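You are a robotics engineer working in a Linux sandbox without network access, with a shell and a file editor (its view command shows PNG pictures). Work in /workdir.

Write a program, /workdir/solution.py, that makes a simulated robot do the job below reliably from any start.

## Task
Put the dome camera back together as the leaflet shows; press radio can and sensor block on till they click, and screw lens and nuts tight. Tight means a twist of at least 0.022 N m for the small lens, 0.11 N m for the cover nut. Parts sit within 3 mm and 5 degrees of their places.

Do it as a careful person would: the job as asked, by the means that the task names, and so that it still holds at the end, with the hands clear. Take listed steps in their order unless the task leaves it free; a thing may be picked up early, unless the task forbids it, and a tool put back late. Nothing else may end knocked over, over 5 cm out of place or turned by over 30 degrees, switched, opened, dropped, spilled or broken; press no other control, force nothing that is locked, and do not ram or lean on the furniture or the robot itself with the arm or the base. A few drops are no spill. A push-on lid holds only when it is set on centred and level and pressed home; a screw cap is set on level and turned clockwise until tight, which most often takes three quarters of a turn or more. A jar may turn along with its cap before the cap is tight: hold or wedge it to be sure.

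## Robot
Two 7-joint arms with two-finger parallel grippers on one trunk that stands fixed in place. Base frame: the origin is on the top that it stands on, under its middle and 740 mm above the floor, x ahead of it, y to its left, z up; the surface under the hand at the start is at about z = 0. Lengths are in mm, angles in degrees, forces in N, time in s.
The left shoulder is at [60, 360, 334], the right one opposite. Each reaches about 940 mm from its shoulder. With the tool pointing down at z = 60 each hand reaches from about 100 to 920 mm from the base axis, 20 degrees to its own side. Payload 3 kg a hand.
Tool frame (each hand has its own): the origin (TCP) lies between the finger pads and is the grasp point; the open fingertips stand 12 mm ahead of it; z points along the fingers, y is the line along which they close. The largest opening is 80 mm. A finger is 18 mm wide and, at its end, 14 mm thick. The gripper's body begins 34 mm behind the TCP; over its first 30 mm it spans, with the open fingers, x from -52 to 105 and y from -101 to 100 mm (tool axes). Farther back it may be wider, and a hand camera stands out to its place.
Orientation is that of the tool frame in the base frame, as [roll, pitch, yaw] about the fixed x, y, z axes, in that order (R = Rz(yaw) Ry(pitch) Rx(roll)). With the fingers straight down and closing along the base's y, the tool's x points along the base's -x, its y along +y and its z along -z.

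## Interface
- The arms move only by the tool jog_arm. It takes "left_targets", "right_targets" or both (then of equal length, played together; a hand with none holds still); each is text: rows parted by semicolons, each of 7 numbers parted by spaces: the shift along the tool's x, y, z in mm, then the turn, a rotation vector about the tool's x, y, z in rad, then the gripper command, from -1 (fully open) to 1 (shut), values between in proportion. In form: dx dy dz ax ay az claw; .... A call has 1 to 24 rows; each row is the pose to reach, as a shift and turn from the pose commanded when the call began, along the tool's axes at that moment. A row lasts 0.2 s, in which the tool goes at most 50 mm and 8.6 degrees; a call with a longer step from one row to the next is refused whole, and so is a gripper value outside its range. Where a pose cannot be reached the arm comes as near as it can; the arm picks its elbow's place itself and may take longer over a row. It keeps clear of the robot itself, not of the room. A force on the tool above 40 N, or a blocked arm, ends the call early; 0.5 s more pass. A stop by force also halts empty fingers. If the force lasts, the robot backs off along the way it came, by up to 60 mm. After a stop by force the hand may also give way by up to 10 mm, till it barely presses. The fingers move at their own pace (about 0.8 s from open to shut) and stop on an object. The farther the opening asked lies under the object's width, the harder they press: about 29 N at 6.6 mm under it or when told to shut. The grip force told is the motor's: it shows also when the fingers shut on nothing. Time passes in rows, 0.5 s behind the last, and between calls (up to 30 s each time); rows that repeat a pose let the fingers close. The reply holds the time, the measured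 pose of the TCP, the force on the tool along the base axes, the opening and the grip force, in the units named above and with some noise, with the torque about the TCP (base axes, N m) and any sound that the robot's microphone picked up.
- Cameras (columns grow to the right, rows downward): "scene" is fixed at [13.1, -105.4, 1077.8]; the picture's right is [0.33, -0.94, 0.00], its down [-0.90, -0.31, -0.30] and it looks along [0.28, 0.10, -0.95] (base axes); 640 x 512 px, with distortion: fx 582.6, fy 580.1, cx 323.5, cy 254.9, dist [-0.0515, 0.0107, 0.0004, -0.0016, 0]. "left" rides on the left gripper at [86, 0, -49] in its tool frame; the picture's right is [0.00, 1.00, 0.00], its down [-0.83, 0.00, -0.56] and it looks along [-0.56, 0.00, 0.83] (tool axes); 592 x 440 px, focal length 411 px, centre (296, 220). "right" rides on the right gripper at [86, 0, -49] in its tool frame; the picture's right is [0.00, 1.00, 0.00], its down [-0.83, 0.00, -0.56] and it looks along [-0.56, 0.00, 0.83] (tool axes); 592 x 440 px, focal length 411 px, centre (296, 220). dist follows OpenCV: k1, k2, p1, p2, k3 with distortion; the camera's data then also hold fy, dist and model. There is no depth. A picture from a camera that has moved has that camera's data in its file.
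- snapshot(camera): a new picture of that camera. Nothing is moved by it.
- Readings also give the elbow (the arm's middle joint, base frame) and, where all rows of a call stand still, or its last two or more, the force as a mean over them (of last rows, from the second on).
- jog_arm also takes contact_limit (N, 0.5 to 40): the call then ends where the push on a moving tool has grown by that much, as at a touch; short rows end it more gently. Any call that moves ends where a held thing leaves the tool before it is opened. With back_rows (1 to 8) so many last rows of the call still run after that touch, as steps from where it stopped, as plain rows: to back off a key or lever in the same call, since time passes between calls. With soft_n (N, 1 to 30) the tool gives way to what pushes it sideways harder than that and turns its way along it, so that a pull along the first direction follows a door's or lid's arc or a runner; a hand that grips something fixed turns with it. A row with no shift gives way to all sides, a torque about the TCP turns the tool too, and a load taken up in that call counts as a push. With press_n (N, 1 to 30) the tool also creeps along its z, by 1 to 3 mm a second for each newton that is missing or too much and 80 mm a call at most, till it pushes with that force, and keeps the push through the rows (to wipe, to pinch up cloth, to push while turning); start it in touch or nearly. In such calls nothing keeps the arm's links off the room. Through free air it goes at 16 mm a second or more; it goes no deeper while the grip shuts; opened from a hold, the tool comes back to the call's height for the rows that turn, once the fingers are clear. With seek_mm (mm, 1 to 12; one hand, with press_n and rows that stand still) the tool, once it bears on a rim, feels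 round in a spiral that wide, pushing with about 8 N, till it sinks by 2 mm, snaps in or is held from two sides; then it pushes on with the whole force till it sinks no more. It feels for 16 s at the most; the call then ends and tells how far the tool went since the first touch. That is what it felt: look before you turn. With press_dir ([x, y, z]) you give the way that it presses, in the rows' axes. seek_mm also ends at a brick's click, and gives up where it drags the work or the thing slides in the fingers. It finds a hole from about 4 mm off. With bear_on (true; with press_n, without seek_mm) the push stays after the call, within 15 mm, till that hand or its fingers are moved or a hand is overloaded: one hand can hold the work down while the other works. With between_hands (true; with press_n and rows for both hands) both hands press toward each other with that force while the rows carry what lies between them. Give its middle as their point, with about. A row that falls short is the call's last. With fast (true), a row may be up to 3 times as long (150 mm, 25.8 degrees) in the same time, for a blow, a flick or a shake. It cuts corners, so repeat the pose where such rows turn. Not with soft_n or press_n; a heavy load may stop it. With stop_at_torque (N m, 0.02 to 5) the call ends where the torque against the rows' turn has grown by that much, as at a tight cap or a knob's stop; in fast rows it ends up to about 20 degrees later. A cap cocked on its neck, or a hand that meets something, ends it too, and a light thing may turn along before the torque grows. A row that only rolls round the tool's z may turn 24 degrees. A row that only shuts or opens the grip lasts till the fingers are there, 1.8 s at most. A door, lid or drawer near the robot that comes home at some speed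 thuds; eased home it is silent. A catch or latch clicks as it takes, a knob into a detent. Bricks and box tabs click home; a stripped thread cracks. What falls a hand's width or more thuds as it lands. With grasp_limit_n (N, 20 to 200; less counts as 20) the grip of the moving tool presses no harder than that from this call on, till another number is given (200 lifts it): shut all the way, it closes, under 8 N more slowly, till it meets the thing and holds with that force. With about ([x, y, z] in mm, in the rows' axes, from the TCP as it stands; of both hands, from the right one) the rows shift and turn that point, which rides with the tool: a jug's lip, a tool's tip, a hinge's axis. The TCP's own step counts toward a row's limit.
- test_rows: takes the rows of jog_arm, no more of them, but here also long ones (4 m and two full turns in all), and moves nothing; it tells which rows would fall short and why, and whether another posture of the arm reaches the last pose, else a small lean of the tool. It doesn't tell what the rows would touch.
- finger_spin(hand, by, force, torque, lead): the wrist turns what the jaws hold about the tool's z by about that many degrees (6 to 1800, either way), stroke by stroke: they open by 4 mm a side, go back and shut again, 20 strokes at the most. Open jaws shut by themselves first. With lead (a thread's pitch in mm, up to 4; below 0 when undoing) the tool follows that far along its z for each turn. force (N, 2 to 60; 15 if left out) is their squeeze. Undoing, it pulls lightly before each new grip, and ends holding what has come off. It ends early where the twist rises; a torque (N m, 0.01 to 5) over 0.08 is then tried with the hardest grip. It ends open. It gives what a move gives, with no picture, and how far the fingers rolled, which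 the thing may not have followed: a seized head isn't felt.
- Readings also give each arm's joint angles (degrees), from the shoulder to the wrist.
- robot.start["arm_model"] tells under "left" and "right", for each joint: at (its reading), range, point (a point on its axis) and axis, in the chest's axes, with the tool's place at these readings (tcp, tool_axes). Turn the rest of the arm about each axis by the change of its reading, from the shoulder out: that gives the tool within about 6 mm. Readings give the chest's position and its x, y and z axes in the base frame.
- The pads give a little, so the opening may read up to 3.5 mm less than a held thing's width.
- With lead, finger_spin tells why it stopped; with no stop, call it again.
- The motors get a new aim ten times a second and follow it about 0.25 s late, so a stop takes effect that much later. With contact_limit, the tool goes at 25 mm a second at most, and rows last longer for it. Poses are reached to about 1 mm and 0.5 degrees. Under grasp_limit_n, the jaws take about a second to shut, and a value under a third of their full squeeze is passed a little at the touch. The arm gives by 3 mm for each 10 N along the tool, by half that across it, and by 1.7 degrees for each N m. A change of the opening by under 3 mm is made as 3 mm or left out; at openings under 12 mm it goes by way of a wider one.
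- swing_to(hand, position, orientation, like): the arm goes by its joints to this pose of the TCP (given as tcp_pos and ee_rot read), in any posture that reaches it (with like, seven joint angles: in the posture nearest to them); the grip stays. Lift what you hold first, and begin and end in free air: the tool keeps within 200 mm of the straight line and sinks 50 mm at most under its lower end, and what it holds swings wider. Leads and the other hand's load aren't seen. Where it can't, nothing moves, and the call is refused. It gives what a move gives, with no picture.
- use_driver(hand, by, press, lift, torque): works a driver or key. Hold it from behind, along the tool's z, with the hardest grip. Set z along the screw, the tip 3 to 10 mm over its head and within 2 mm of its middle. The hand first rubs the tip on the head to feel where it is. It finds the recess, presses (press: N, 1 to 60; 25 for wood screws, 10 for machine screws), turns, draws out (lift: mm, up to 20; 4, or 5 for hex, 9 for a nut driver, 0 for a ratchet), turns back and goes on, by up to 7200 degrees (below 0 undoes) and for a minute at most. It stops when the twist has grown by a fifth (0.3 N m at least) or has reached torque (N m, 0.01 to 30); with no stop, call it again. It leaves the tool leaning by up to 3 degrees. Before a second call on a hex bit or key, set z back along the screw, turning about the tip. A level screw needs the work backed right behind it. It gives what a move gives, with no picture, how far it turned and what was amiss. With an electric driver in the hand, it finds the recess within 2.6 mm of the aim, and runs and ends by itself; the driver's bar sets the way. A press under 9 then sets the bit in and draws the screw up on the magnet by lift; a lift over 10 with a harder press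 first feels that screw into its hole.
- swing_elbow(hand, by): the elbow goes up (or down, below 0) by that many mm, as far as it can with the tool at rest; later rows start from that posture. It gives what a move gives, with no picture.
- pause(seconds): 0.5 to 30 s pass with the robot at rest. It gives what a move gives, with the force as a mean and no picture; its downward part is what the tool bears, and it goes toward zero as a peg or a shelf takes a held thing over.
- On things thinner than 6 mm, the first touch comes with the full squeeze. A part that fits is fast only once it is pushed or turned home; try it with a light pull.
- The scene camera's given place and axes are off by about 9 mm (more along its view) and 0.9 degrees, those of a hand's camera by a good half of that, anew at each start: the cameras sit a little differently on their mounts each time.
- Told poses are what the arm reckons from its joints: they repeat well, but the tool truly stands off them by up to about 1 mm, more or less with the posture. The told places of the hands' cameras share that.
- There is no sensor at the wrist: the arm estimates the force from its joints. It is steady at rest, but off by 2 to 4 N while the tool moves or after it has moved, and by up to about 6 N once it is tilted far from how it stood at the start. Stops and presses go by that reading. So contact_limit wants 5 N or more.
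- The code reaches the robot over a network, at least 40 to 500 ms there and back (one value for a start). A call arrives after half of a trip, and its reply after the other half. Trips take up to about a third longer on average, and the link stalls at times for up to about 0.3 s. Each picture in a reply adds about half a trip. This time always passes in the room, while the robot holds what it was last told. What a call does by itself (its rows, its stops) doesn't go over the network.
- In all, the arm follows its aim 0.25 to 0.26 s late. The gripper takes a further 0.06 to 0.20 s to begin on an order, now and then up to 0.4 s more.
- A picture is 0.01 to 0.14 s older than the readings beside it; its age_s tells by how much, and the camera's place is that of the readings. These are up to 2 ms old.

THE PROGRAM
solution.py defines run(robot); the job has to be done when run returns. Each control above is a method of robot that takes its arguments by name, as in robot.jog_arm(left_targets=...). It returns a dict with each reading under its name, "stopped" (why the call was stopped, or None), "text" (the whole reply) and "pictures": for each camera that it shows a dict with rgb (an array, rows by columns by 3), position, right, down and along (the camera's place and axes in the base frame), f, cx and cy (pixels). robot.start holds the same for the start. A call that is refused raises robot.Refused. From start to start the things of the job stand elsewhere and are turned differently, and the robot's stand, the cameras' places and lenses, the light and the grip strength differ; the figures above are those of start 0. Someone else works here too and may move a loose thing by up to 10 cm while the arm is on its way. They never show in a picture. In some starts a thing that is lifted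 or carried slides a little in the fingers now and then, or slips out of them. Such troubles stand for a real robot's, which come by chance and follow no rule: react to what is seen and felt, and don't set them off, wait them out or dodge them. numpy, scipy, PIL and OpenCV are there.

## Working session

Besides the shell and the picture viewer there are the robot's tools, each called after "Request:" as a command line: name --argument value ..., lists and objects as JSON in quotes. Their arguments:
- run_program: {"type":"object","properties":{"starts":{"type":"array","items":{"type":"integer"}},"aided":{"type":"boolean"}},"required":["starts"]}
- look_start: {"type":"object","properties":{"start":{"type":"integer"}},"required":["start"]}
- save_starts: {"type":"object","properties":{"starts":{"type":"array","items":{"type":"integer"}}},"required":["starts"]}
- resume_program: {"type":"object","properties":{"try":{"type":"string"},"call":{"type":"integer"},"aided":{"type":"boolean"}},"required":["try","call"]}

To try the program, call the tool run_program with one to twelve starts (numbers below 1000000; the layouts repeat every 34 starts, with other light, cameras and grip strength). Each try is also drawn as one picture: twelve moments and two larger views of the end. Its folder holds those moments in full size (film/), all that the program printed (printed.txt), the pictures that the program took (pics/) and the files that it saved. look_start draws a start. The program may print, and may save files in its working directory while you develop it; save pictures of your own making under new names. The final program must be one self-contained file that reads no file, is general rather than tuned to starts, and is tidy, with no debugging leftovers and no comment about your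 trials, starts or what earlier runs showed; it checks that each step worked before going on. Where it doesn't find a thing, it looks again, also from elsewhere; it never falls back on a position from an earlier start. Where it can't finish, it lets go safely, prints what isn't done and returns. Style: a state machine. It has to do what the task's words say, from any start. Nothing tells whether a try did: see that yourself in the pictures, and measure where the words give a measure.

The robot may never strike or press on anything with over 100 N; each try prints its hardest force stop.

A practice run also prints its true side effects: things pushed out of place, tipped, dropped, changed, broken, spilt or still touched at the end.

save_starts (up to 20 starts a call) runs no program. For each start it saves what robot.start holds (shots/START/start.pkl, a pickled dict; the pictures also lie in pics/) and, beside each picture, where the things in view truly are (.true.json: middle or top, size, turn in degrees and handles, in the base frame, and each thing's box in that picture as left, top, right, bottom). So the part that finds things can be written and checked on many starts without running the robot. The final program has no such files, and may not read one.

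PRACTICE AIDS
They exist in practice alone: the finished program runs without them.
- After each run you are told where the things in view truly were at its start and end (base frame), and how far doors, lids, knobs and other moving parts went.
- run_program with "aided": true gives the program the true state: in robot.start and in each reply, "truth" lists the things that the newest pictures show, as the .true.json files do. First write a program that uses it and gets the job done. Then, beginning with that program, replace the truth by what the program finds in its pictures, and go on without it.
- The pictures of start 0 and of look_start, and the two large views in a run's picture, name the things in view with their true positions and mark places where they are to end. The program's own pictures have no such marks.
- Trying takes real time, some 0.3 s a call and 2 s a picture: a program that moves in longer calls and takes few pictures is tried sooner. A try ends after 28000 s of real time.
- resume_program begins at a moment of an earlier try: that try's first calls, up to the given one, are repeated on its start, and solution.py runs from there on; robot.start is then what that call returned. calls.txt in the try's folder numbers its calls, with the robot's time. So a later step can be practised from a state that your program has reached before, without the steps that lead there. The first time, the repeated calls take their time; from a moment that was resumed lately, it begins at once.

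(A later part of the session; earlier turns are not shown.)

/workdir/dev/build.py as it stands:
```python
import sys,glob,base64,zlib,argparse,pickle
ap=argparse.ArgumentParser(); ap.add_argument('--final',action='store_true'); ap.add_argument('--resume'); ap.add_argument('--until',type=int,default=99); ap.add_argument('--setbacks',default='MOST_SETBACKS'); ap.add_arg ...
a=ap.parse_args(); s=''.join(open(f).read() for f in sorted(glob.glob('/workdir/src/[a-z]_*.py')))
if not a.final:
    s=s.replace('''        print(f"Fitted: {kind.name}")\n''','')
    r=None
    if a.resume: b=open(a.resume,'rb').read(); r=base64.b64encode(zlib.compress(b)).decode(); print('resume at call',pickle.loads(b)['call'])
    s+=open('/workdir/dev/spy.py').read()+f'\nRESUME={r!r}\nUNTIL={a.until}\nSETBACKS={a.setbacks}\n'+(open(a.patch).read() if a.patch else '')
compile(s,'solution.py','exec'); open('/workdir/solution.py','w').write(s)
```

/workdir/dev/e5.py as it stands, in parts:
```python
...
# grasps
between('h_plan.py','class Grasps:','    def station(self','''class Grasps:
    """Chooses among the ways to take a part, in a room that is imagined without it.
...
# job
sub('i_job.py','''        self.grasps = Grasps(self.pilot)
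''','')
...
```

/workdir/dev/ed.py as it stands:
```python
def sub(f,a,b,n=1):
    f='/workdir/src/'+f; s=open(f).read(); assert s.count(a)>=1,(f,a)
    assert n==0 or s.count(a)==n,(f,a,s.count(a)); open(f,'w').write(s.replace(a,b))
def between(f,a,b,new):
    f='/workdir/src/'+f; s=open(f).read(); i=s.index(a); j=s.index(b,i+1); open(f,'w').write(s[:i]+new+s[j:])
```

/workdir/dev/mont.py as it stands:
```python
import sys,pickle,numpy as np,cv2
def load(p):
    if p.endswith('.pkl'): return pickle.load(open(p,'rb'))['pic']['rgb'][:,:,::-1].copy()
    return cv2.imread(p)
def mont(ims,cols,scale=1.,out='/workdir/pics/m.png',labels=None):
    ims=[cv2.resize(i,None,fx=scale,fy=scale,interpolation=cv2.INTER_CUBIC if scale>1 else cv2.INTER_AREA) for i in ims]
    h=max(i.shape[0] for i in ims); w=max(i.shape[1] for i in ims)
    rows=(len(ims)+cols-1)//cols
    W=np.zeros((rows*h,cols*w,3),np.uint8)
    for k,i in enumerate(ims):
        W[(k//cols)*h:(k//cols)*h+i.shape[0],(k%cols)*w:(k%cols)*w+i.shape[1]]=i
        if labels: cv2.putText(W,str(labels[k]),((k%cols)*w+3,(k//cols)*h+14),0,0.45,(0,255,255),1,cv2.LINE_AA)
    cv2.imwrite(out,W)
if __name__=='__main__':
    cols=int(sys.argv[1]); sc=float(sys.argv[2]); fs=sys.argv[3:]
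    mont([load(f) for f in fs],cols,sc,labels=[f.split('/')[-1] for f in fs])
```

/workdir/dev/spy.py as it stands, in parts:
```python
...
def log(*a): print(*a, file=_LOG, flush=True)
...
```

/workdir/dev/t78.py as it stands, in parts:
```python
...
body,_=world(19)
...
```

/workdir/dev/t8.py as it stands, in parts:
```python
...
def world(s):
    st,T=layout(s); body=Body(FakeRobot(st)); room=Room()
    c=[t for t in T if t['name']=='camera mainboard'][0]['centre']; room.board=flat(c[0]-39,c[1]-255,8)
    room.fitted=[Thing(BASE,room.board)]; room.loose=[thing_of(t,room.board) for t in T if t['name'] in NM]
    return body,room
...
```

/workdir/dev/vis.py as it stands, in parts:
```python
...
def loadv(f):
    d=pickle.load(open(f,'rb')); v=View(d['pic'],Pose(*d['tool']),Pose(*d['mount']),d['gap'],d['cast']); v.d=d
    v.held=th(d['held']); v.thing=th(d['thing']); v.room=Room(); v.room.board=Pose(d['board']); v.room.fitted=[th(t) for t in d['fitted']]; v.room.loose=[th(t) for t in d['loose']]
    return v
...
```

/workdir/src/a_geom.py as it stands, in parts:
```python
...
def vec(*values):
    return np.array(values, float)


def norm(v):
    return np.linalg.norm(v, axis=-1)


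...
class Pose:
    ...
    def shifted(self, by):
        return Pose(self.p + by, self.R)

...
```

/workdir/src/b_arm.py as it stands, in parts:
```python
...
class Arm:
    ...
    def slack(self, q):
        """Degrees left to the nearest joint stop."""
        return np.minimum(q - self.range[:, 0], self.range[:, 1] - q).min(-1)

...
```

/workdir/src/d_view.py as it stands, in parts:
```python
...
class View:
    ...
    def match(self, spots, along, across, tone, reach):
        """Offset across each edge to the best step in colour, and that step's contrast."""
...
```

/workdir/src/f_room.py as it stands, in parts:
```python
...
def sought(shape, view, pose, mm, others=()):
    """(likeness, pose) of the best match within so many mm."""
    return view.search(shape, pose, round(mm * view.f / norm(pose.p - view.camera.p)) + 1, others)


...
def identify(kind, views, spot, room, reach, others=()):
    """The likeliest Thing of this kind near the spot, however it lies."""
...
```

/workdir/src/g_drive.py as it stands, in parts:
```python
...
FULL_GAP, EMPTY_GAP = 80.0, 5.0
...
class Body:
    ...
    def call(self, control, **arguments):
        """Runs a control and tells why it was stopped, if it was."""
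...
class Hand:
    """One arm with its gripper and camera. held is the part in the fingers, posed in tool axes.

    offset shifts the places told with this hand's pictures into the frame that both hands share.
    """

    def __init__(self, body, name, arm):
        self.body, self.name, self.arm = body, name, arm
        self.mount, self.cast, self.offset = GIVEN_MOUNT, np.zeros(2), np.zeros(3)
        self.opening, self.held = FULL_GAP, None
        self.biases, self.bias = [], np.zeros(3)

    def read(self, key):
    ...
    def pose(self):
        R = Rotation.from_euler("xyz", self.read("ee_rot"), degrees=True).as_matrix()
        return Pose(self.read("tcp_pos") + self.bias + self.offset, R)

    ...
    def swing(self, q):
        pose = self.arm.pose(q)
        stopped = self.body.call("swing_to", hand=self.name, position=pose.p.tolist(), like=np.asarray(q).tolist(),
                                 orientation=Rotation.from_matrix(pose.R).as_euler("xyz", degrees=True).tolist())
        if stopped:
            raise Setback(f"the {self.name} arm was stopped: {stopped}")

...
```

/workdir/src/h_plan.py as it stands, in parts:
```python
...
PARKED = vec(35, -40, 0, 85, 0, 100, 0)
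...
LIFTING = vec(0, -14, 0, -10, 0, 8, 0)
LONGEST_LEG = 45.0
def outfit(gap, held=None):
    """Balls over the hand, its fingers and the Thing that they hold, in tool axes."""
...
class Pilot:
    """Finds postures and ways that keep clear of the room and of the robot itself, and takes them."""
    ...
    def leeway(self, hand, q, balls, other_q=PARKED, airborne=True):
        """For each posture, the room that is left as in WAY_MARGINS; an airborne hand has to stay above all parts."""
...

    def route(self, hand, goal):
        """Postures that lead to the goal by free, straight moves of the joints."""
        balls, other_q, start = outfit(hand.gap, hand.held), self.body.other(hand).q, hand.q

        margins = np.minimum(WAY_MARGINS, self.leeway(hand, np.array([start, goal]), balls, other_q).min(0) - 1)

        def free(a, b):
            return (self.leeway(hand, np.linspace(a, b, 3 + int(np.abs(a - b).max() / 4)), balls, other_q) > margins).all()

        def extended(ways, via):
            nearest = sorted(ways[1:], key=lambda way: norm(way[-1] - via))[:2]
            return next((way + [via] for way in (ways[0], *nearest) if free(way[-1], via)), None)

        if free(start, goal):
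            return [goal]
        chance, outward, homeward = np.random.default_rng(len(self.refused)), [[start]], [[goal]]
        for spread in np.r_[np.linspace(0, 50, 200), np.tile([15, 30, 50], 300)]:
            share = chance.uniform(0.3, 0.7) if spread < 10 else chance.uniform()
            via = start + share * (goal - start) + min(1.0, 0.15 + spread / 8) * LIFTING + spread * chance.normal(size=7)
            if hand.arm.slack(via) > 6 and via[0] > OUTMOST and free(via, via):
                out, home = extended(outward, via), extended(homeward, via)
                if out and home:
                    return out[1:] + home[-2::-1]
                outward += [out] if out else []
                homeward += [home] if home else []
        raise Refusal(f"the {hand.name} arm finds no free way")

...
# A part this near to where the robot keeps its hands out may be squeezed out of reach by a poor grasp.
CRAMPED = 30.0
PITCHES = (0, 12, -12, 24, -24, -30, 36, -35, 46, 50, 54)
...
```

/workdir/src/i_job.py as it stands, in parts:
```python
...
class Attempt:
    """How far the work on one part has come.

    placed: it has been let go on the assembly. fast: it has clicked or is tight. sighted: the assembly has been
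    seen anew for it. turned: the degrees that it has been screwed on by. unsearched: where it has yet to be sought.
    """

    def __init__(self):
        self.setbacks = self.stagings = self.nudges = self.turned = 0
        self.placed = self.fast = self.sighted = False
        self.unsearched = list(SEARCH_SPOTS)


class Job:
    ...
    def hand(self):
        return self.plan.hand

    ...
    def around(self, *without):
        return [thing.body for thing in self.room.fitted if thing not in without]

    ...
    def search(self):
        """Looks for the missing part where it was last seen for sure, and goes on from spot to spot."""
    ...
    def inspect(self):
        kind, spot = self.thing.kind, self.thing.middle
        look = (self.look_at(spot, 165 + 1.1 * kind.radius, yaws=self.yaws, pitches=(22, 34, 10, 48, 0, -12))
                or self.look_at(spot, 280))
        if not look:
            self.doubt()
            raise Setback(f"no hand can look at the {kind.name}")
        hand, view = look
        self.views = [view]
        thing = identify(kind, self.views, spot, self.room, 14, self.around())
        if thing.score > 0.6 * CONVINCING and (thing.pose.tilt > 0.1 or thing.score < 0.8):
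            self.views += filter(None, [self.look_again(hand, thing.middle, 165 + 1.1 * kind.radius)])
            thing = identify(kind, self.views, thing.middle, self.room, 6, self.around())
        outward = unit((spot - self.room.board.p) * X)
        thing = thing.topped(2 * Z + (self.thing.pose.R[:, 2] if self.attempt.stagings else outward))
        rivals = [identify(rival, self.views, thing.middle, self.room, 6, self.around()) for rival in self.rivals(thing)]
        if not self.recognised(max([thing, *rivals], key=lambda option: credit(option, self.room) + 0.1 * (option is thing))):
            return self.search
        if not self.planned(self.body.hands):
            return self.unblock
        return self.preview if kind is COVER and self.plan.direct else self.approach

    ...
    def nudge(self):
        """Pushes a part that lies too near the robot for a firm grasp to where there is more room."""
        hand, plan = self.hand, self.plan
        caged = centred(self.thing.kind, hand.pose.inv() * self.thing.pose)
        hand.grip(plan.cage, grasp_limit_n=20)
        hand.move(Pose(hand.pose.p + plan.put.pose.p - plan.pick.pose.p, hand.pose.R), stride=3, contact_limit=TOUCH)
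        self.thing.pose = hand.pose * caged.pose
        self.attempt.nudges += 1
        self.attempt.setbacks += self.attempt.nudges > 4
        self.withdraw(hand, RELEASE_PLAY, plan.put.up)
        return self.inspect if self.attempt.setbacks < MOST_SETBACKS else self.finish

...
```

```bash
cd /workdir; ls runs/041_start30; cat runs/041_start30/log.txt | tail -70 | cut -c1-220; cat dev/spy.py
```

```text
calls.txt
film
film.png
log.txt
pics
printed.txt
solution.py
v001.pkl
v002.pkl
v003.pkl
v004.pkl
v005.pkl
v006.pkl
v007.pkl
v008.pkl
v009.pkl
v010.pkl
v011.pkl
v012.pkl
v013.pkl
v014.pkl
v015.pkl
v016.pkl
v017.pkl
v018.pkl
v019.pkl
v020.pkl
v021.pkl
v022.pkl
v023.pkl
v024.pkl
v025.pkl
v026.pkl
v027.pkl
v028.pkl
v029.pkl
v030.pkl
v031.pkl
  #130 310.6 swing r  p[ 389.7 -521.3  209.5] r[-149.9, -13.1, -83.5] F[0.4, 1.2, 0.6] T[-0.02, 0.25, 0.01] g79.5/0.0 
  #131 312.6 swing r  p[ 461.6 -613.   258.1] r[-150.5, -30.1, -107.1] F[0.2, 0.5, 3.5] T[0.17, 0.31, -0.3] g79.5/0.0 
  #132 314.6 swing r  p[ 506.6 -618.7  278.6] r[-150.5, -34.5, -128.8] F[-0.5, 0.0, 2.9] T[0.06, -0.2, 0.06] g79.5/0.1 
  #133 316.3 swing r  p[ 314.7 -560.7  268. ] r[170.2, -47.7, -120.0] F[0.7, 0.6, 2.8] T[0.09, -0.14, 0.03] g79.5/0.1 
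  #134 317.8 swing r  p[ 192.  -583.2  165.2] r[173.2, -48.3, -163.9] F[0.0, 1.0, 0.7] T[0.1, -0.19, 0.12] g79.5/0.1 
  #135 319.3 swing r  p[  92.  -523.2   95.4] r[179.8, -54.1, 150.1] F[0.6, 1.2, 0.5] T[-0.05, 0.1, 0.22] g79.5/0.1 
  #136 320.5 pause r {'seconds': 0.5} p[  92.1 -523.    95.9] r[179.6, -54.1, 150.4] F[0.3, 1.2, 0.3] T[-0.15, 0.09, 0.11] g79.5/0.1 
  PIC v029
  recognised True cover nut [  86.41 -488.57    9.74] y-124.3 t90.0 0.84
  plan ('right', False, 789, np.float64(70.0), 296, array([  69.48, -509.69,   16.29]), array([-0.7 ,  0.4 , -0.59]), 181, array([  51.48, -540.87,   16.29]), array([-0.7 ,  0.4 , -0.59]))
PICK [loudspeaker] real 387
  #138 330.0 swing r  p[  92.1 -523.    95.9] r[179.6, -54.1, 150.4] F[0.3, 1.2, 0.1] T[-0.14, 0.11, 0.11] g79.5/0.0 
  #139 330.8 jog_a r  p[  92.2 -523.    95.7] r[-179.6, -53.9, 149.8] F[0.7, 1.0, 0.5] T[0.06, 0.09, 0.19] g79.5/0.1 
  #140 332.3 jog_a r  p[  76.5 -513.8   40.5] r[-179.6, -54.0, 149.7] F[-0.7, 0.2, 0.3] T[0.08, -0.07, 0.28] g79.5/0.0 
  #141 333.8 jog_a r {'contact_limit': 6.0} p[  70.8 -510.9   21.8] r[179.8, -54.0, 149.9] F[0.3, 0.2, 1.1] T[0.06, -0.07, 0.25] g79.5/0.0 
  #142 335.1 jog_a r {'contact_limit': 6.0} p[  70.  -509.7   16.8] r[179.8, -53.9, 150.0] F[-1.1, 0.7, 0.6] T[0.22, -0.08, 0.34] g79.5/0.2 
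  #143 336.2 pause r {'seconds': 0.5} p[  70.  -509.8   16.9] r[179.8, -53.9, 150.0] F[-1.2, 0.7, 0.6] T[0.21, -0.09, 0.33] g79.5/0.0 
NUDGE [loudspeaker] real 397
  #144 338.9 jog_a r {'grasp_limit_n': 20} p[  69.8 -509.6   16.6] r[179.8, -53.9, 150.0] F[-1.1, 0.8, 0.2] T[0.1, -0.05, 0.31] g29.7/0.1 
  #145 342.1 jog_a r {'contact_limit': 6.0} p[  51.9 -541.2   16.1] r[179.8, -53.9, 150.0] F[0.8, 1.8, -0.3] T[-0.08, 0.33, 0.2] g29.7/0.1 
  #146 343.6 jog_a r  p[  51.9 -541.1   16.1] r[179.8, -53.9, 150.0] F[0.8, 1.9, -0.1] T[-0.09, 0.33, 0.2] g36.6/0.1 
  #147 344.9 jog_a r  p[  51.7 -540.9   29. ] r[179.8, -53.9, 150.0] F[0.5, 1.6, -0.1] T[-0.08, 0.08, 0.15] g36.6/0.1 
  #148 346.1 jog_a r  p[  51.7 -540.9   94.9] r[179.5, -53.9, 150.3] F[-1.1, -0.5, -0.2] T[0.1, 0.07, -0.19] g36.6/0.0 
  #149 347.4 jog_a r  p[  51.7 -540.9   94.8] r[179.6, -54.0, 150.3] F[-1.0, -0.3, -0.2] T[0.1, 0.07, -0.17] g80.1/0.1 
INSPECT [loudspeaker] real 404
   via [-10.  23.  28. 141. -40. 140. -55.] from [-75.   2.   8. 167. -33.  64.  -8.] to [ -43.   10.  -68.  161. -150.  -28. -185.]
  #150 351.2 swing r  p[ 151.2 -536.7  178.9] r[94.4, -63.9, -83.1] F[-1.4, 1.8, 2.9] T[0.05, -0.4, 0.0] g80.1/0.0 
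  #151 353.1 swing r  p[ 294.  -420.6  284.8] r[54.8, -33.2, -16.4] F[-2.9, 2.0, 4.7] T[0.47, -0.12, 0.51] g80.1/0.0 
  #152 354.8 swing r  p[ 391.6 -561.4  366.7] r[133.0, -67.3, -81.3] F[-1.5, 1.2, 2.2] T[0.24, -0.02, 0.09] g80.1/0.0 
  #153 356.4 swing r  p[ 400.1 -641.4  655.6] r[-113.7, -62.0, -171.0] F[-2.7, 2.8, 3.3] T[0.48, -0.2, 0.03] g80.1/0.1 
  #154 358.0 swing r  p[ 339.  -459.5  923.6] r[-37.7, -46.8, 136.9] F[-2.0, 2.5, 4.9] T[0.61, 0.27, -0.01] g80.1/0.1 
  #155 359.7 swing r  p[ 477.  -582.4  707.7] r[95.2, -83.4, 28.2] F[-1.2, 1.8, 5.6] T[0.54, 0.57, 0.06] g80.1/0.0 
  #156 361.6 swing r  p[ 586.4 -430.7  371.2] r[139.2, -38.0, 29.4] F[-0.3, -0.5, 3.5] T[0.24, 0.4, 0.28] g80.1/0.0 
  #157 364.0 swing r  p[ 480.8 -456.4  315.4] r[138.1, -27.6, 51.9] F[1.0, -0.1, 2.1] T[0.1, 0.29, 0.25] g80.1/0.1 
  #158 365.5 swing r  p[ 347.8 -416.2  240. ] r[146.3, -25.3, 75.3] F[0.6, -0.1, 1.7] T[0.17, 0.2, 0.23] g80.1/0.2 
  #159 367.6 swing r  p[ 239.3 -540.3  154.7] r[160.0, -6.3, 61.3] F[1.8, -0.1, 2.2] T[0.2, 0.52, 0.33] g80.1/0.0 
  #160 369.3 swing r  p[  45.7 -542.5  106.4] r[-179.9, -10.0, 44.8] F[1.9, -0.7, -0.1] T[0.15, 0.38, 0.03] g80.1/0.2 
  #161 370.5 pause r {'seconds': 0.5} p[  45.9 -542.5  106.4] r[-179.8, -9.9, 44.9] F[1.9, -0.7, 0.2] T[0.09, 0.41, 0.05] g80.1/0.0 
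  PIC v030
  identify cover nut 1 [  56.26 -538.19    9.8 ] y-122.6 t90.0 0.7
  identify cover nut 1 [  56.25 -538.19    9.8 ] y-122.7 t90.0 0.7
  recognised True cover nut [  56.25 -538.19    9.8 ] y-122.7 t90.0 0.7
  plan ('right', False, 581, np.float64(19.8), 198, array([  50.98, -534.8 ,   16.13]), array([-0.6 ,  0.39, -0.69]), 86, array([388.3 ,  -0.55,  24.13]), array([ 0.36, -0.62, -0.69]))
APPROACH [loudspeaker] real 436
  SETBACK the right arm finds no free way
RECOVER [loudspeaker] real 436
ONCE [loudspeaker] real 436
INSPECT [loudspeaker] real 436
  SETBACK no hand can look at the cover nut
RECOVER [loudspeaker] real 439
ONCE [loudspeaker] real 439
INSPECT [loudspeaker] real 439
  #163 388.3 swing r  p[  46.5 -538.2  107.3] r[-179.8, -9.9, 44.9] F[1.0, 0.1, -0.7] T[0.06, 0.19, 0.06] g80.1/0.0 
  #164 389.5 pause r {'seconds': 0.5} p[  46.6 -538.2  107.3] r[-179.8, -9.9, 44.9] F[1.0, 0.1, -0.7] T[0.07, 0.2, 0.06] g80.1/0.0 
  PIC v031
  identify cover nut 1 [  56.1  -538.12    9.78] y-96.2 t90.0 0.73
  identify cover nut 1 [  56.13 -538.1     9.63] y-142.0 t90.0 0.78
  recognised True cover nut [  56.13 -538.1     9.63] y-142.0 t90.0 0.78
  plan ('right', False, 823, np.float64(26.0), 517, array([  42.84, -530.65,   22.24]), array([ 0.19,  0.15, -0.97]), 74, array([385.96,   4.46,  31.48]), array([ 0.4 , -0.7 , -0.59]))
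APPROACH [loudspeaker] real 465
  SETBACK the right arm finds no free way
RECOVER [loudspeaker] real 466
ONCE [loudspeaker] real 466
INSPECT [loudspeaker] real 466
  SETBACK no hand can look at the cover nut
RECOVER [loudspeaker] real 469
ONCE [loudspeaker] real 469
FINISH [loudspeaker] real 469
  #166 407.7 swing l  p[275.2 208.8 839.6] r[179.8, 35.1, 144.9] F[1.8, -0.9, 2.8] T[0.33, 0.58, 0.03] g80.1/0.1 
  SETBACK the right arm finds no free way


# ======== development only
import pickle, time, traceback, base64, zlib
np.set_printoptions(precision=2, suppress=True, linewidth=200)
_LOG = open('log.txt', 'w'); _N = {'call': 0, 'pic': 0, 'state': '', 't0': time.time()}
def log(*a): print(*a, file=_LOG, flush=True)
def _ps(P): return '%s y%.1f t%.1f' % (P.p.round(2), P.yaw, P.tilt)
_call = Body.call
def call(self, control, **kw):
    try: r = _call(self, control, **kw)
    except Setback as e:
        log('  !!', control, str(e)[:300]); raise
    _N['call'] += 1; L = self.reading
    h = kw.get('hand') or ('left' if 'left_targets' in kw else 'right' if 'right_targets' in kw else _N.get('h', 'left')); _N['h'] = h
    opt = {k: v for k, v in kw.items() if k not in ('hand', 'position', 'like', 'orientation', 'left_targets', 'right_targets')}
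    extra = {k: v for k, v in L.items() if v and not k.startswith(('left_', 'right_', 'chest', 'text', 'pictures', 'truth', 'clock', 'left joints', 'right joints', 'stops so', 'hardest'))}
    H = self.hands[h == 'right']
    log('  #%d %.1f %s %s %s p%s r%s F%s T%s g%s/%s %s' % (_N['call'], L['clock'], control[:5], h[0], opt or '', H.pose.p.round(1), L[h + '_ee_rot'], L[h + '_wrist_force'], L[h + '_torque'], L[h + '_finger_gap'], L[h + '_gripper_force'], extra or ''))
    if control == 'finger_spin' or 'seek_mm' in kw: log('     TEXT', ' | '.join(l for l in L['text'].split('\n') if not l.startswith(('left_', 'right_', 'chest', 'clock')))[:600])
    return r
Body.call = call
def picture(self, camera):
    r = self.robot.snapshot(camera=camera); _N['call'] += 1; _N['truth'] = r.get('truth'); _N['picture'] = r['pictures'][camera]
    return r['pictures'][camera]
Body.picture = picture
_look = Hand.look
def look(self):
    v = _look(self); _N['pic'] += 1; J = _N['job']
    def th(t): return t and (t.kind.name, t.pose.p, t.pose.R, t.score)
    pickle.dump(dict(pic=_N['picture'], tool=(v.tool.p, v.tool.R), mount=(self.mount.p, self.mount.R), cast=self.cast, gap=self.gap, hand=self.name, state=_N['state'], truth=_N['truth'],
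                     held=th(self.held), thing=th(J.thing), fitted=[th(t) for t in J.room.fitted], loose=[th(t) for t in J.room.loose], board=J.room.board.p, step=len(STEPS) - len(J.steps)), open('v%03d.pkl' % _N['pic'], 'wb'))
    log('  PIC v%03d' % _N['pic']); return v
Hand.look = look
def _wrap(owner, name, show):
    f = getattr(owner, name) if not isinstance(owner, dict) else owner[name]
    def g(*a, **k):
        r = f(*a, **k); show(r, *a, **k); return r
    g.__name__ = name
    setattr(owner, name, g) if not isinstance(owner, dict) else owner.__setitem__(name, g)
_wrap(globals(), 'calibrated', lambda r, *a: log('  cal', r[0].p, np.degrees(rotvec(r[0].R @ GIVEN_MOUNT.R.T)), _ps(r[1]), round(r[2], 2)))
_wrap(globals(), 'find_base', lambda r, *a: log('  base', r[0], r[1] and r[1].p))
_wrap(globals(), 'identify', lambda r, k, v, *a: log('  identify', k.name, len(v), _ps(r.pose), round(r.score, 2)))
_wrap(Job, 'recognised', lambda r, s, t, *a: log('  recognised', r, t.kind.name, _ps(t.pose), round(t.score, 2)))
_wrap(Job, 'scan', lambda r, s, *a, **k: log('  loose', [(t.kind.name.split()[0][:3] + t.kind.name.split()[-1][:3], *t.middle[:2].round().astype(int).tolist(), round(t.pose.tilt), round(t.score, 2)) for t in s.room.loose]))
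_wrap(Grasps, 'plan', lambda r, *a: log('  plan', r and (r.hand.name, r.direct, round(r.cost), round(r.width, 1), round(r.pick.cost), r.pick.pose.p, r.pick.pose.R[:, 2], round(r.put.cost), r.put.pose.p, r.put.pose.R[:, 2])))
_wrap(globals(), 'sighting', lambda f, kind, view, pose, o: log('   sight', kind.name, 'd', (f.pose.p - pose.p)[:2], round(wrap(f.pose.yaw - pose.yaw), 1), 'sup %.2f n%d' % (f.support, f.count), 'at', _ps(f.pose)))
_sh = Job.sight_held
def sight_held(self, view, hand):
    before = hand.held.pose; _N['fits'] = []; r = _sh(self, view, hand); f = max(_N['fits'], key=lambda f: f.support)
    log('   held', r, 'd', hand.held.pose.p - before.p, 'sup %.2f n%d' % (f.support, f.count)); return r
Job.sight_held = sight_held
_fit = Fit.__init__
def fit(self, *a, **k):
    _fit(self, *a, **k); _N['fits'] = _N.get('fits', [])[-20:] + [self]
Fit.__init__ = fit
_wrap(globals(), 'found_over', lambda r, place, step, *a: log('   found', _ps(place.inv() * r.pose), round(r.score, 2), [(t['centre'], t['yaw'], t['tilt'], t.get('foot_top_z')) for t in (_N['truth'] or []) if (step.kind.name.split()[-1] in t['name'] or t['name'] == 'dome base') and norm(np.array(t['centre'][:2]) - place.p[:2]) < 70]))
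_wrap(Job, 'sink', lambda r, s: log('   sink', r, 'height %.1f' % s.height(), 'miss', (s.hand.pose.p - s.seat().p)[:2]))
_wrap(Job, 'bare', lambda r, s, *a: log('   bare', r))
_wrap(Pilot, 'route', lambda r, s, h, g: len(r) > 1 and log('   via', r[0].round(), 'from', h.q.round(), 'to', g.round()))
def _pack(J):
    def th(t): return t and (t.kind.name, t.pose.p, t.pose.R, t.score)
    return dict(n=len(J.steps), board=J.room.board.p, fitted=[th(t) for t in J.room.fitted], loose=[th(t) for t in J.room.loose],
                hands=[(h.mount.p, h.mount.R, h.cast, h.offset, h.bias, h.opening) for h in J.body.hands], model=_N['model'], call=_N['call'])
def _unpack(J, d):
    K = {k.name: k for k in (BASE, *[s.kind for s in STEPS])}
    def th(t): return Thing(K[t[0]], Pose(t[1], Rotation.from_matrix(t[2]).as_matrix()), t[3])
    J.steps = J.steps[len(J.steps) - d['n']:]; J.room.board = Pose(d['board']); J.room.fitted = [th(t) for t in d['fitted']]; J.room.loose = [th(t) for t in d['loose']]; J.uncalibrated = []
    for h, (p, R, h.cast, h.offset, h.bias, h.opening) in zip(J.body.hands, d['hands']): h.mount = Pose(p, R); h.biases = [h.bias] * 5
    _N['call'] = d['call']
def run(robot):
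    d = RESUME and pickle.loads(zlib.decompress(base64.b64decode(RESUME)))
    if d: robot.start['arm_model'] = d['model']
    _N['model'] = robot.start['arm_model']; J = _N['job'] = Job(robot)
    if d: _unpack(J, d)
    state = J.choose if d else J.wake; first = True
    if 'patch' in globals(): patch(J)
    while state:
        name = _N['state'] = state.__name__; log('%s [%s] real %.0f' % (name.upper(), J.steps[0].kind.name if J.steps else '', time.time() - _N['t0']))
        if name == 'choose':
            if not any(h.held for h in J.body.hands): pickle.dump(_pack(J), open('state%02d.pkl' % (len(STEPS) - len(J.steps)), 'wb')) if first or _N.get('n') != len(J.steps) else None
            first = False; _N['n'] = len(J.steps)
            if len(STEPS) - len(J.steps) >= UNTIL: break
        try: state = state()
        except Setback as e:
            print('Setback in', name, J.steps[0].kind.name if J.steps else '', ':', str(e)[:110]); log('  SETBACK', e); J.attempt.setbacks += 1
            state = J.recover
        except Exception:
            print(traceback.format_exc()[-700:]); log(traceback.format_exc()); break
        if J.steps and J.attempt.setbacks >= SETBACKS or J.attempt.setbacks > MOST_SETBACKS + 6: break
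    print('done %d, calls %d, pics %d, clock %.0f, real %.0f' % (len(STEPS) - len(J.steps), _N['call'], _N['pic'], J.body.reading['clock'], time.time() - _N['t0']))
```

```bash
cd /workdir; cp -r src src_old10; cat > /tmp/e.py <<'EOF'
from ed import *
sub('h_plan.py', '''    def route(self, hand, goal):
''', '''    def vias(self, hand, goal):
        """Postures to go by: near the straight way, then those that the arm came by, then farther and farther off."""
        chance, start = np.random.default_rng(len(self.refused)), hand.q
        for count, spread in enumerate(np.r_[np.linspace(0, 50, 200), np.tile([15, 30, 50], 300)]):
            share = chance.uniform(0.3, 0.7) if spread < 10 else chance.uniform()
            yield start + share * (goal - start) + min(1.0, 0.15 + spread / 8) * LIFTING + spread * chance.normal(size=7)
            if count == 150:
                yield from reversed(hand.trail)

    def route(self, hand, goal):
''')
between('h_plan.py', '''        chance, outward, homeward = np.random''', '''            if hand.arm.slack(via) > 6''', '''        outward, homeward = [[start]], [[goal]]
        for via in self.vias(hand, goal):
''')
sub('h_plan.py', 'CRAMPED = 30.0', 'CRAMPED = 25.0')
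sub('g_drive.py', '''    offset shifts the places told with this hand's pictures into the frame that both hands share.
''', '''    offset shifts the places told with this hand's pictures into the frame that both hands share. trail holds the
    postures that the arm has lately swung from.
''')
sub('g_drive.py', '''        self.opening, self.held = FULL_GAP, None
''', '''        self.opening, self.held, self.trail = FULL_GAP, None, []
''')
sub('g_drive.py', '''        pose = self.arm.pose(q)
        stopped = self.body.call("swing_to"''', '''        pose, self.trail = self.arm.pose(q), [*self.trail[-24:], self.q]
        stopped = self.body.call("swing_to"''')
sub('i_job.py', '''        self.thing.pose = hand.pose * caged.pose
        self.attempt.nudges += 1
''', '''        pushed = (hand.pose * caged.pose).p - self.thing.pose.p
        self.thing.pose, self.attempt.spread = self.thing.pose.shifted(0.6 * pushed), 0.5 * norm(pushed)
        self.attempt.nudges += 1
''')
sub('i_job.py', '''        thing = identify(kind, self.views, spot, self.room, 14, self.around())
''', '''        thing = identify(kind, self.views, spot, self.room, 14 + self.attempt.spread, self.around())
        self.attempt.spread = 0
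''')
sub('i_job.py', '''        self.setbacks = self.stagings = self.nudges = self.turned = 0
''', '''        self.setbacks = self.stagings = self.nudges = self.turned = self.spread = 0
''')
sub('i_job.py', '''    seen anew for it. turned: the degrees that it has been screwed on by. unsearched: where it has yet to be sought.
''', '''    seen anew for it. turned: the degrees that it has been screwed on by. unsearched: where it has yet to be sought.
    spread: how unsure its place is after a nudge.
''')
EOF
cd dev; cat ed.py; PYTHONPATH=. python3 /tmp/e.py; sed -n '/def vias/,/finds no free way/p' ../src/h_plan.py; cat t78.py | head -40
```

```text
def sub(f,a,b,n=1):
    f='/workdir/src/'+f; s=open(f).read(); assert s.count(a)>=1,(f,a)
    assert n==0 or s.count(a)==n,(f,a,s.count(a)); open(f,'w').write(s.replace(a,b))
def between(f,a,b,new):
    f='/workdir/src/'+f; s=open(f).read(); i=s.index(a); j=s.index(b,i+1); open(f,'w').write(s[:i]+new+s[j:])
    def vias(self, hand, goal):
        """Postures to go by: near the straight way, then those that the arm came by, then farther and farther off."""
        chance, start = np.random.default_rng(len(self.refused)), hand.q
        for count, spread in enumerate(np.r_[np.linspace(0, 50, 200), np.tile([15, 30, 50], 300)]):
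            share = chance.uniform(0.3, 0.7) if spread < 10 else chance.uniform()
            yield start + share * (goal - start) + min(1.0, 0.15 + spread / 8) * LIFTING + spread * chance.normal(size=7)
            if count == 150:
                yield from reversed(hand.trail)

    def route(self, hand, goal):
        """Postures that lead to the goal by free, straight moves of the joints."""
        balls, other_q, start = outfit(hand.gap, hand.held), self.body.other(hand).q, hand.q

        margins = np.minimum(WAY_MARGINS, self.leeway(hand, np.array([start, goal]), balls, other_q).min(0) - 1)

        def free(a, b):
            return (self.leeway(hand, np.linspace(a, b, 3 + int(np.abs(a - b).max() / 4)), balls, other_q) > margins).all()

        def extended(ways, via):
            nearest = sorted(ways[1:], key=lambda way: norm(way[-1] - via))[:2]
            return next((way + [via] for way in (ways[0], *nearest) if free(way[-1], via)), None)

        if free(start, goal):
            return [goal]
        outward, homeward = [[start]], [[goal]]
        for via in self.vias(hand, goal):
            if hand.arm.slack(via) > 6 and via[0] > OUTMOST and free(via, via):
                out, home = extended(outward, via), extended(homeward, via)
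                if out and home:
                    return out[1:] + home[-2::-1]
                outward += [out] if out else []
                homeward += [home] if home else []
        raise Refusal(f"the {hand.name} arm finds no free way")
from t66 import *
body,_=world(19)
def show(th,room,tag):
    t0=time.time(); p=Grasps(Pilot(body,room),room.imagined([th]),None,[]).plan(th,body.hands,180)
    print(tag,th.middle.round(),round(by_column(th.middle)),p and (p.hand.name,round(p.cost),round(p.width),round(p.cage),round(p.pick.cost),p.pick.pose.p.round(),p.pick.pose.R[:,2],p.pick.pose.R[:,1],(p.put.pose.p-p.pick.pose.p).round(),round(cov(th,p),2),round(np.mean([abs(x)<8 and abs(z-1)<10.5 for x,y,z in p.pick.pose.inv()(th.pose(th.kind.skin))]),2)),round(time.time()-t0),flush=True)
    return p
for f in sys.argv[1:]:
    v=loadv(f'/workdir/runs/{f}.pkl'); room=v.room; th=v.thing; room.loose=[t for t in room.loose if norm(t.middle-th.middle)>8]
    for k in range(4):
        p=show(th,room,f)
        if not p or not p.cage: break
        th=Thing(th.kind,p.put.pose*centred(th.kind,p.pick.pose.inv()*th.pose).pose)
```

```bash
cd /workdir; grep -n "swing" runs/041_start30/calls.txt | tail -16 | cut -c1-330; sed -n 1,30p dev/t66.py
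```

```text
134:134 317.8 s swing_to
135:135 319.3 s swing_to
138:138 330.0 s swing_to
150:150 351.2 s swing_to
151:151 353.1 s swing_to
152:152 354.8 s swing_to
153:153 356.4 s swing_to
154:154 358.0 s swing_to
155:155 359.7 s swing_to
156:156 361.6 s swing_to
157:157 364.0 s swing_to
158:158 365.5 s swing_to
159:159 367.6 s swing_to
160:160 369.3 s swing_to
163:163 388.3 s swing_to
166:166 407.7 s swing_to
from t8 import *
def cov(th,p):
    l=p.pick.pose.inv()(th.pose(th.kind.core)); return np.mean((np.abs(l[:,0])<8)&(np.abs(l[:,2]-1)<10.5))
if __name__=='__main__':
  for s in map(int,sys.argv[1:]):
    try: body,room=world(s)
    except IndexError: print(s,'no mainboard'); continue
    P=Pilot(body,room); o=''; t0=time.time()
    for step in STEPS:
        host=[t for t in room.fitted if t.kind is step.host][0]; goal=host.pose*step.place
        th=[t for t in room.loose if t.kind is step.kind]
        if th:
            if th[0].pose.tilt>1 or th[0].middle[0]<230 or step.kind is COVER:
              p=Grasps(P,room.imagined([th[0]]),goal,[]).plan(th[0],body.hands,180)
              if not p: o+=f' [{step.kind.name} NONE {th[0].middle.round()} t{th[0].pose.tilt:.0f}]'
              elif p.direct: o+=' '+p.hand.name[0]+'%.0f'%p.cost
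              else: o+=f' ({step.kind.name[:5]} {p.hand.name[0]} t{th[0].pose.tilt:.0f} c{p.cost:.0f} w{p.width:.0f} cov{cov(th[0],p):.2f})'
            room.loose.remove(th[0])
        room.fitted.append(Thing(step.kind,goal))
    print(s,round(time.time()-t0),o,flush=True)
```

```bash
cd /workdir/dev; cat > t79.py <<'EOF'
from t66 import *
body,_=world(30)
v=loadv('/workdir/runs/041_start30/v030.pkl'); room=v.room
P=Pilot(body,room); h=body.hands[1]
def setq(h,q): body.reading[f'{h.name}_joint angles']=list(q)
setq(body.hands[0],PARKED)
a=vec(-75,2,8,167,-33,64,-8); b=vec(-43,10,-68,161,-150,-28,-185)
setq(h,a); h.trail=[]
print(P.leeway(h,np.array([a,b,PARKED]),outfit(80)))
t0=time.time(); way=[a,*P.route(h,b)]; print(np.round(way), time.time()-t0)
tr=[]
for s,e in zip(way,way[1:]):
    legs=math.ceil(np.abs(e-s)[:6].max()/LONGEST_LEG+0.01); tr+=list(np.linspace(s,e,legs+1)[:-1])
setq(h,b)
for trail in ([],tr):
  h.trail=trail
  for g in (PARKED,a):
    t0=time.time()
    try: print(np.round(P.route(h,g)),time.time()-t0)
    except Refusal as e: print(e,time.time()-t0)
EOF
python3 build.py >/dev/null; python3 t79.py
```

```text
[[293.59   9.99  10.3  502.04  18.81]
 [266.24  19.97  26.04 516.05  15.29]
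 [235.4  154.   207.9  226.77 259.75]]Traceback (most recent call last):
  File "/workdir/dev/t79.py", line 10, in <module>
    t0=time.time(); way=[a,*P.route(h,b)]; print(np.round(way), time.time()-t0)
                            ~~~~~~~^^^^^
  File "<string>", line 133, in route
vis.Refusal: the right arm finds no free way
```

```bash
cd /workdir; python3 - <<'EOF'
import re,glob
for f in sorted(glob.glob('runs/0[34]*/log.txt')):
    st=''
    for l in open(f):
        if re.match(r'[A-Z_]+ \[',l): st=l.split(' real')[0]
        m=re.search(r'via .* to \[(.*)\]',l)
        if m:
            q=[float(x) for x in m.group(1).split()]
            if q[5]<0 or abs(q[4])>110: print(f,st,q)
EOF
```

```text
runs/031_start18/log.txt  [2.0, 22.0, -17.0, 133.0, 151.0, 31.0, 23.0]
runs/031_start18/log.txt  [-42.0, 26.0, 25.0, 141.0, -0.0, -13.0, -22.0]
runs/031_start18/log.txt  [-8.0, 21.0, -3.0, 127.0, 137.0, 12.0, -146.0]
runs/032_start35/log.txt PICK [cover nut] [47.0, 13.0, -82.0, 157.0, -148.0, -25.0, 11.0]
runs/032_start35/log.txt APPROACH [cover nut] [48.0, 31.0, 32.0, 131.0, -0.0, -3.0, -33.0]
runs/032_start41/log.txt APPROACH [power board] [79.0, 27.0, 3.0, 133.0, 0.0, -4.0, -3.0]
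runs/032_start41/log.txt CARRY [power board] [15.0, 21.0, 26.0, 146.0, 0.0, -8.0, -23.0]
runs/032_start41/log.txt CARRY [brass spacer] [17.0, 22.0, 24.0, 145.0, 0.0, -7.0, -22.0]
runs/032_start41/log.txt PICK [cover nut] [-82.0, 17.0, 78.0, 154.0, 142.0, -28.0, 38.0]
runs/032_start42/log.txt CARRY [desiccant block] [70.0, 23.0, -22.0, 142.0, 0.0, -6.0, 21.0]
runs/032_start44/log.txt INSPECT [brass spacer] [-24.0, 7.0, -18.0, 158.0, -159.0, -27.0, 19.0]
runs/032_start52/log.txt CARRY [desiccant block] [13.0, 28.0, 28.0, 142.0, 0.0, -17.0, -25.0]
runs/032_start52/log.txt INSPECT [lens hood] [29.0, 6.0, -60.0, 163.0, -160.0, -27.0, -1.0]
runs/032_start53/log.txt CARRY [desiccant block] [16.0, 22.0, 25.0, 146.0, -0.0, -8.0, -22.0]
runs/032_start53/log.txt CARRY [brass spacer] [-41.0, 63.0, 65.0, 147.0, -0.0, -10.0, 93.0]
runs/032_start53/log.txt APPROACH [sensor block] [50.0, 29.0, -5.0, 133.0, 0.0, -12.0, 5.0]
runs/032_start53/log.txt CARRY [sensor block] [10.0, 25.0, 31.0, 148.0, 0.0, -17.0, -25.0]
runs/035_start48/log.txt APPROACH [desiccant block] [127.0, 18.0, -57.0, 150.0, -141.0, -25.0, 82.0]
runs/035_start49/log.txt APPROACH [brass spacer] [40.0, 43.0, 38.0, 121.0, 0.0, -2.0, -47.0]
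runs/035_start49/log.txt INSPECT [brass spacer] [52.0, 15.0, -5.0, 150.0, 0.0, -7.0, -177.0]
runs/035_start49/log.txt APPROACH [cover nut] [-83.0, 15.0, 73.0, 153.0, 147.0, -27.0, 34.0]
runs/035_start50/log.txt CARRY [power board] [72.0, 24.0, -23.0, 140.0, -0.0, -4.0, 23.0]
runs/035_start50/log.txt INSPECT [brass spacer] [63.0, 30.0, 14.0, 138.0, -58.0, -20.0, -167.0]
runs/035_start50/log.txt CARRY [brass spacer] [58.0, 20.0, -11.0, 134.0, 153.0, 26.0, 19.0]
runs/035_start54/log.txt INSPECT [brass spacer] [82.0, 19.0, -2.0, 142.0, -60.0, -5.0, -129.0]
runs/035_start55/log.txt APPROACH [power board] [44.0, 37.0, 35.0, 127.0, 0.0, -5.0, -66.0]
runs/035_start86/log.txt CARRY [cover nut] [-47.0, 53.0, 69.0, 151.0, -0.0, -5.0, 97.0]
runs/035_start87/log.txt APPROACH [brass spacer] [32.0, 21.0, 10.0, 146.0, 0.0, -10.0, -9.0]
runs/035_start87/log.txt APPROACH [sensor block] [49.0, 28.0, -4.0, 131.0, 0.0, -3.0, 5.0]
runs/035_start87/log.txt CARRY [sensor block] [15.0, 21.0, 25.0, 146.0, 0.0, -8.0, -23.0]
runs/036_start0/log.txt  [4.0, 34.0, 67.0, 146.0, 19.0, -2.0, 102.0]
runs/036_start0/log.txt  [55.0, 19.0, 17.0, 151.0, -9.0, -25.0, -186.0]
runs/036_start0/log.txt  [-16.0, 71.0, 73.0, 142.0, -149.0, 35.0, -101.0]
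runs/038_start18/log.txt CARRY [loudspeaker] [28.0, 14.0, 10.0, 145.0, -125.0, 37.0, -25.0]
runs/038_start19/log.txt CARRY [loudspeaker] [-25.0, 36.0, 58.0, 146.0, -0.0, -1.0, -67.0]
runs/039_start121/log.txt APPROACH [sensor block] [49.0, 28.0, -4.0, 131.0, 0.0, -3.0, 5.0]
runs/039_start59/log.txt APPROACH [cover nut] [-102.0, 15.0, 72.0, 152.0, 147.0, -27.0, 29.0]
runs/039_start63/log.txt INSPECT [desiccant block] [35.0, 5.0, -62.0, 163.0, -160.0, -27.0, 4.0]
runs/039_start63/log.txt CARRY [brass spacer] [23.0, 23.0, 21.0, 142.0, 0.0, -6.0, -20.0]
runs/039_start63/log.txt APPROACH [cover nut] [-69.0, 14.0, 75.0, 154.0, 148.0, -26.0, 36.0]
runs/039_start64/log.txt CARRY [power board] [118.0, 29.0, -61.0, 153.0, -0.0, -2.0, 63.0]
runs/039_start64/log.txt APPROACH [brass spacer] [156.0, 7.0, -59.0, 160.0, -159.0, -17.0, 113.0]
runs/039_start64/log.txt INSPECT [cover nut] [12.0, 11.0, 66.0, 155.0, 153.0, -23.0, 13.0]
runs/039_start64/log.txt INSPECT [cover nut] [3.0, 10.0, 72.0, 157.0, 154.0, -22.0, 55.0]
runs/039_start66/log.txt CARRY [desiccant block] [100.0, 29.0, -54.0, 152.0, -0.0, -9.0, 53.0]
runs/039_start66/log.txt INSPECT [brass spacer] [51.0, 15.0, -4.0, 150.0, 0.0, -8.0, -177.0]
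runs/039_start66/log.txt APPROACH [brass spacer] [24.0, 21.0, 21.0, 147.0, 0.0, -10.0, -18.0]
runs/039_start66/log.txt INSPECT [cover nut] [-21.0, 8.0, 56.0, 161.0, 159.0, -28.0, 4.0]
runs/039_start66/log.txt INSPECT [cover nut] [39.0, 15.0, 3.0, 150.0, 0.0, -7.0, -182.0]
runs/039_start67/log.txt INSPECT [brass spacer] [-42.0, 9.0, 40.0, 158.0, 159.0, -29.0, -2.0]
runs/039_start67/log.txt CARRY [brass spacer] [67.0, 21.0, -21.0, 145.0, 0.0, -8.0, 19.0]
runs/039_start67/log.txt APPROACH [cover nut] [49.0, 31.0, 31.0, 130.0, -0.0, -3.0, -32.0]
runs/040_start121/log.txt CARRY [loudspeaker] [-37.0, 58.0, 65.0, 146.0, -0.0, -9.0, 97.0]
runs/040_start30/log.txt INSPECT [loudspeaker] [-45.0, 9.0, -60.0, 163.0, -155.0, -26.0, -9.0]
runs/040_start52/log.txt INSPECT [loudspeaker] [61.0, 30.0, 17.0, 134.0, -3.0, -17.0, -194.0]
runs/040_start64/log.txt INSPECT [loudspeaker] [-54.0, 8.0, -54.0, 163.0, -160.0, -26.0, -8.0]
runs/040_start64/log.txt INSPECT [loudspeaker] [-60.0, 9.0, -57.0, 163.0, -155.0, -26.0, -7.0]
runs/040_start64/log.txt INSPECT [loudspeaker] [-71.0, 7.0, -46.0, 163.0, -160.0, -26.0, -1.0]
runs/040_start87/log.txt CARRY [loudspeaker] [8.0, 25.0, 32.0, 148.0, -0.0, -18.0, -26.0]
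runs/041_start121/log.txt CARRY [loudspeaker] [-36.0, 57.0, 64.0, 146.0, -0.0, -9.0, 98.0]
runs/041_start30/log.txt INSPECT [loudspeaker] [-46.0, 9.0, -60.0, 162.0, -155.0, -27.0, -10.0]
runs/041_start30/log.txt INSPECT [loudspeaker] [-43.0, 10.0, -68.0, 161.0, -150.0, -28.0, -185.0]
```

```bash
cd /workdir/dev; cat > t79.py <<'EOF'
from t66 import *
import vis
body,_=world(30)
v=loadv('/workdir/runs/041_start30/v030.pkl'); room=v.room
P=Pilot(body,room); h=body.hands[1]
def setq(h,q): body.reading[f'{h.name}_joint angles']=list(q)
setq(body.hands[0],PARKED)
a=vec(-75,2,8,167,-33,64,-8); b=vec(-43,10,-68,161,-150,-28,-185)
setq(h,b)
G=P.route.__globals__
for m in ((38,8,8,8,8),(38,8,8,8,0),(38,8,8,8,-10),(38,0,8,8,8),(38,8,3,8,8)):
  G['WAY_MARGINS']=vec(*m)
  for g in (PARKED,a):
    t0=time.time()
    try: print(m,np.round(P.route(h,g)),time.time()-t0)
    except Refusal as e: print(m,e,time.time()-t0)
EOF
python3 t79.py
```

```text
(38, 8, 8, 8, 8) the right arm finds no free way 2.9894587993621826
(38, 8, 8, 8, 8) the right arm finds no free way 0.9488115310668945
(38, 8, 8, 8, 0) the right arm finds no free way 2.5107133388519287
(38, 8, 8, 8, 0) [[ -54.    0.  -89.  163. -140.  -21. -174.]
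 [ -65.  -14. -108.  114. -140.   45. -109.]
 [ -23.  -76.  -49.   21.  -78.  -19. -126.]
 [ -45.  -53.   -4.  106.  -95.   16. -145.]
 [ -48.  -29.   27.  119.  -99.   -1. -120.]
 [ -15.  -22.  -16.  142. -108.   17. -131.]
 [  42.  -54.  -46.  149. -104.   24. -135.]
 [ -57.    2.   32.  166.  -51.   77.   -7.]
 [ -75.    2.    8.  167.  -33.   64.   -8.]] 0.9450230598449707
(38, 8, 8, 8, -10) the right arm finds no free way 2.679436683654785
(38, 8, 8, 8, -10) [[ -54.    0.  -89.  163. -140.  -21. -174.]
 [ -65.  -14. -108.  114. -140.   45. -109.]
 [ -23.  -76.  -49.   21.  -78.  -19. -126.]
 [ -45.  -53.   -4.  106.  -95.   16. -145.]
 [ -48.  -29.   27.  119.  -99.   -1. -120.]
 [ -15.  -22.  -16.  142. -108.   17. -131.]
 [  42.  -54.  -46.  149. -104.   24. -135.]
 [ -57.    2.   32.  166.  -51.   77.   -7.]
 [ -75.    2.    8.  167.  -33.   64.   -8.]] 0.9765794277191162
(38, 0, 8, 8, 8) [[   9.  -56.  -19.  165. -114.   15. -179.]
 [  35.  -40.    0.   85.    0.  100.    0.]] 1.9739961624145508
(38, 0, 8, 8, 8) [[ -28.   -6.   26.  162.  -88.   -5. -121.]
 [ -48.  -29.   27.  119.  -99.   -1. -120.]
 [ -15.  -22.  -16.  142. -108.   17. -131.]
 [  42.  -54.  -46.  149. -104.   24. -135.]
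 [ -57.    2.   32.  166.  -51.   77.   -7.]
 [ -75.    2.    8.  167.  -33.   64.   -8.]] 0.5750508308410645
(38, 8, 3, 8, 8) the right arm finds no free way 2.989954948425293
(38, 8, 3, 8, 8) [[ -72.   31.  -87.  149. -118.  -12.  -17.]
 [ -67.   36. -122.  162.  -55.   98.  -84.]
 [ -65.  -14. -108.  114. -140.   45. -109.]
 [ -23.  -76.  -49.   21.  -78.  -19. -126.]
 [ -45.  -53.   -4.  106.  -95.   16. -145.]
 [ -48.  -29.   27.  119.  -99.   -1. -120.]
 [ -15.  -22.  -16.  142. -108.   17. -131.]
 [  42.  -54.  -46.  149. -104.   24. -135.]
 [ -57.    2.   32.  166.  -51.   77.   -7.]
 [ -75.    2.    8.  167.  -33.   64.   -8.]] 0.9176254272460938
```

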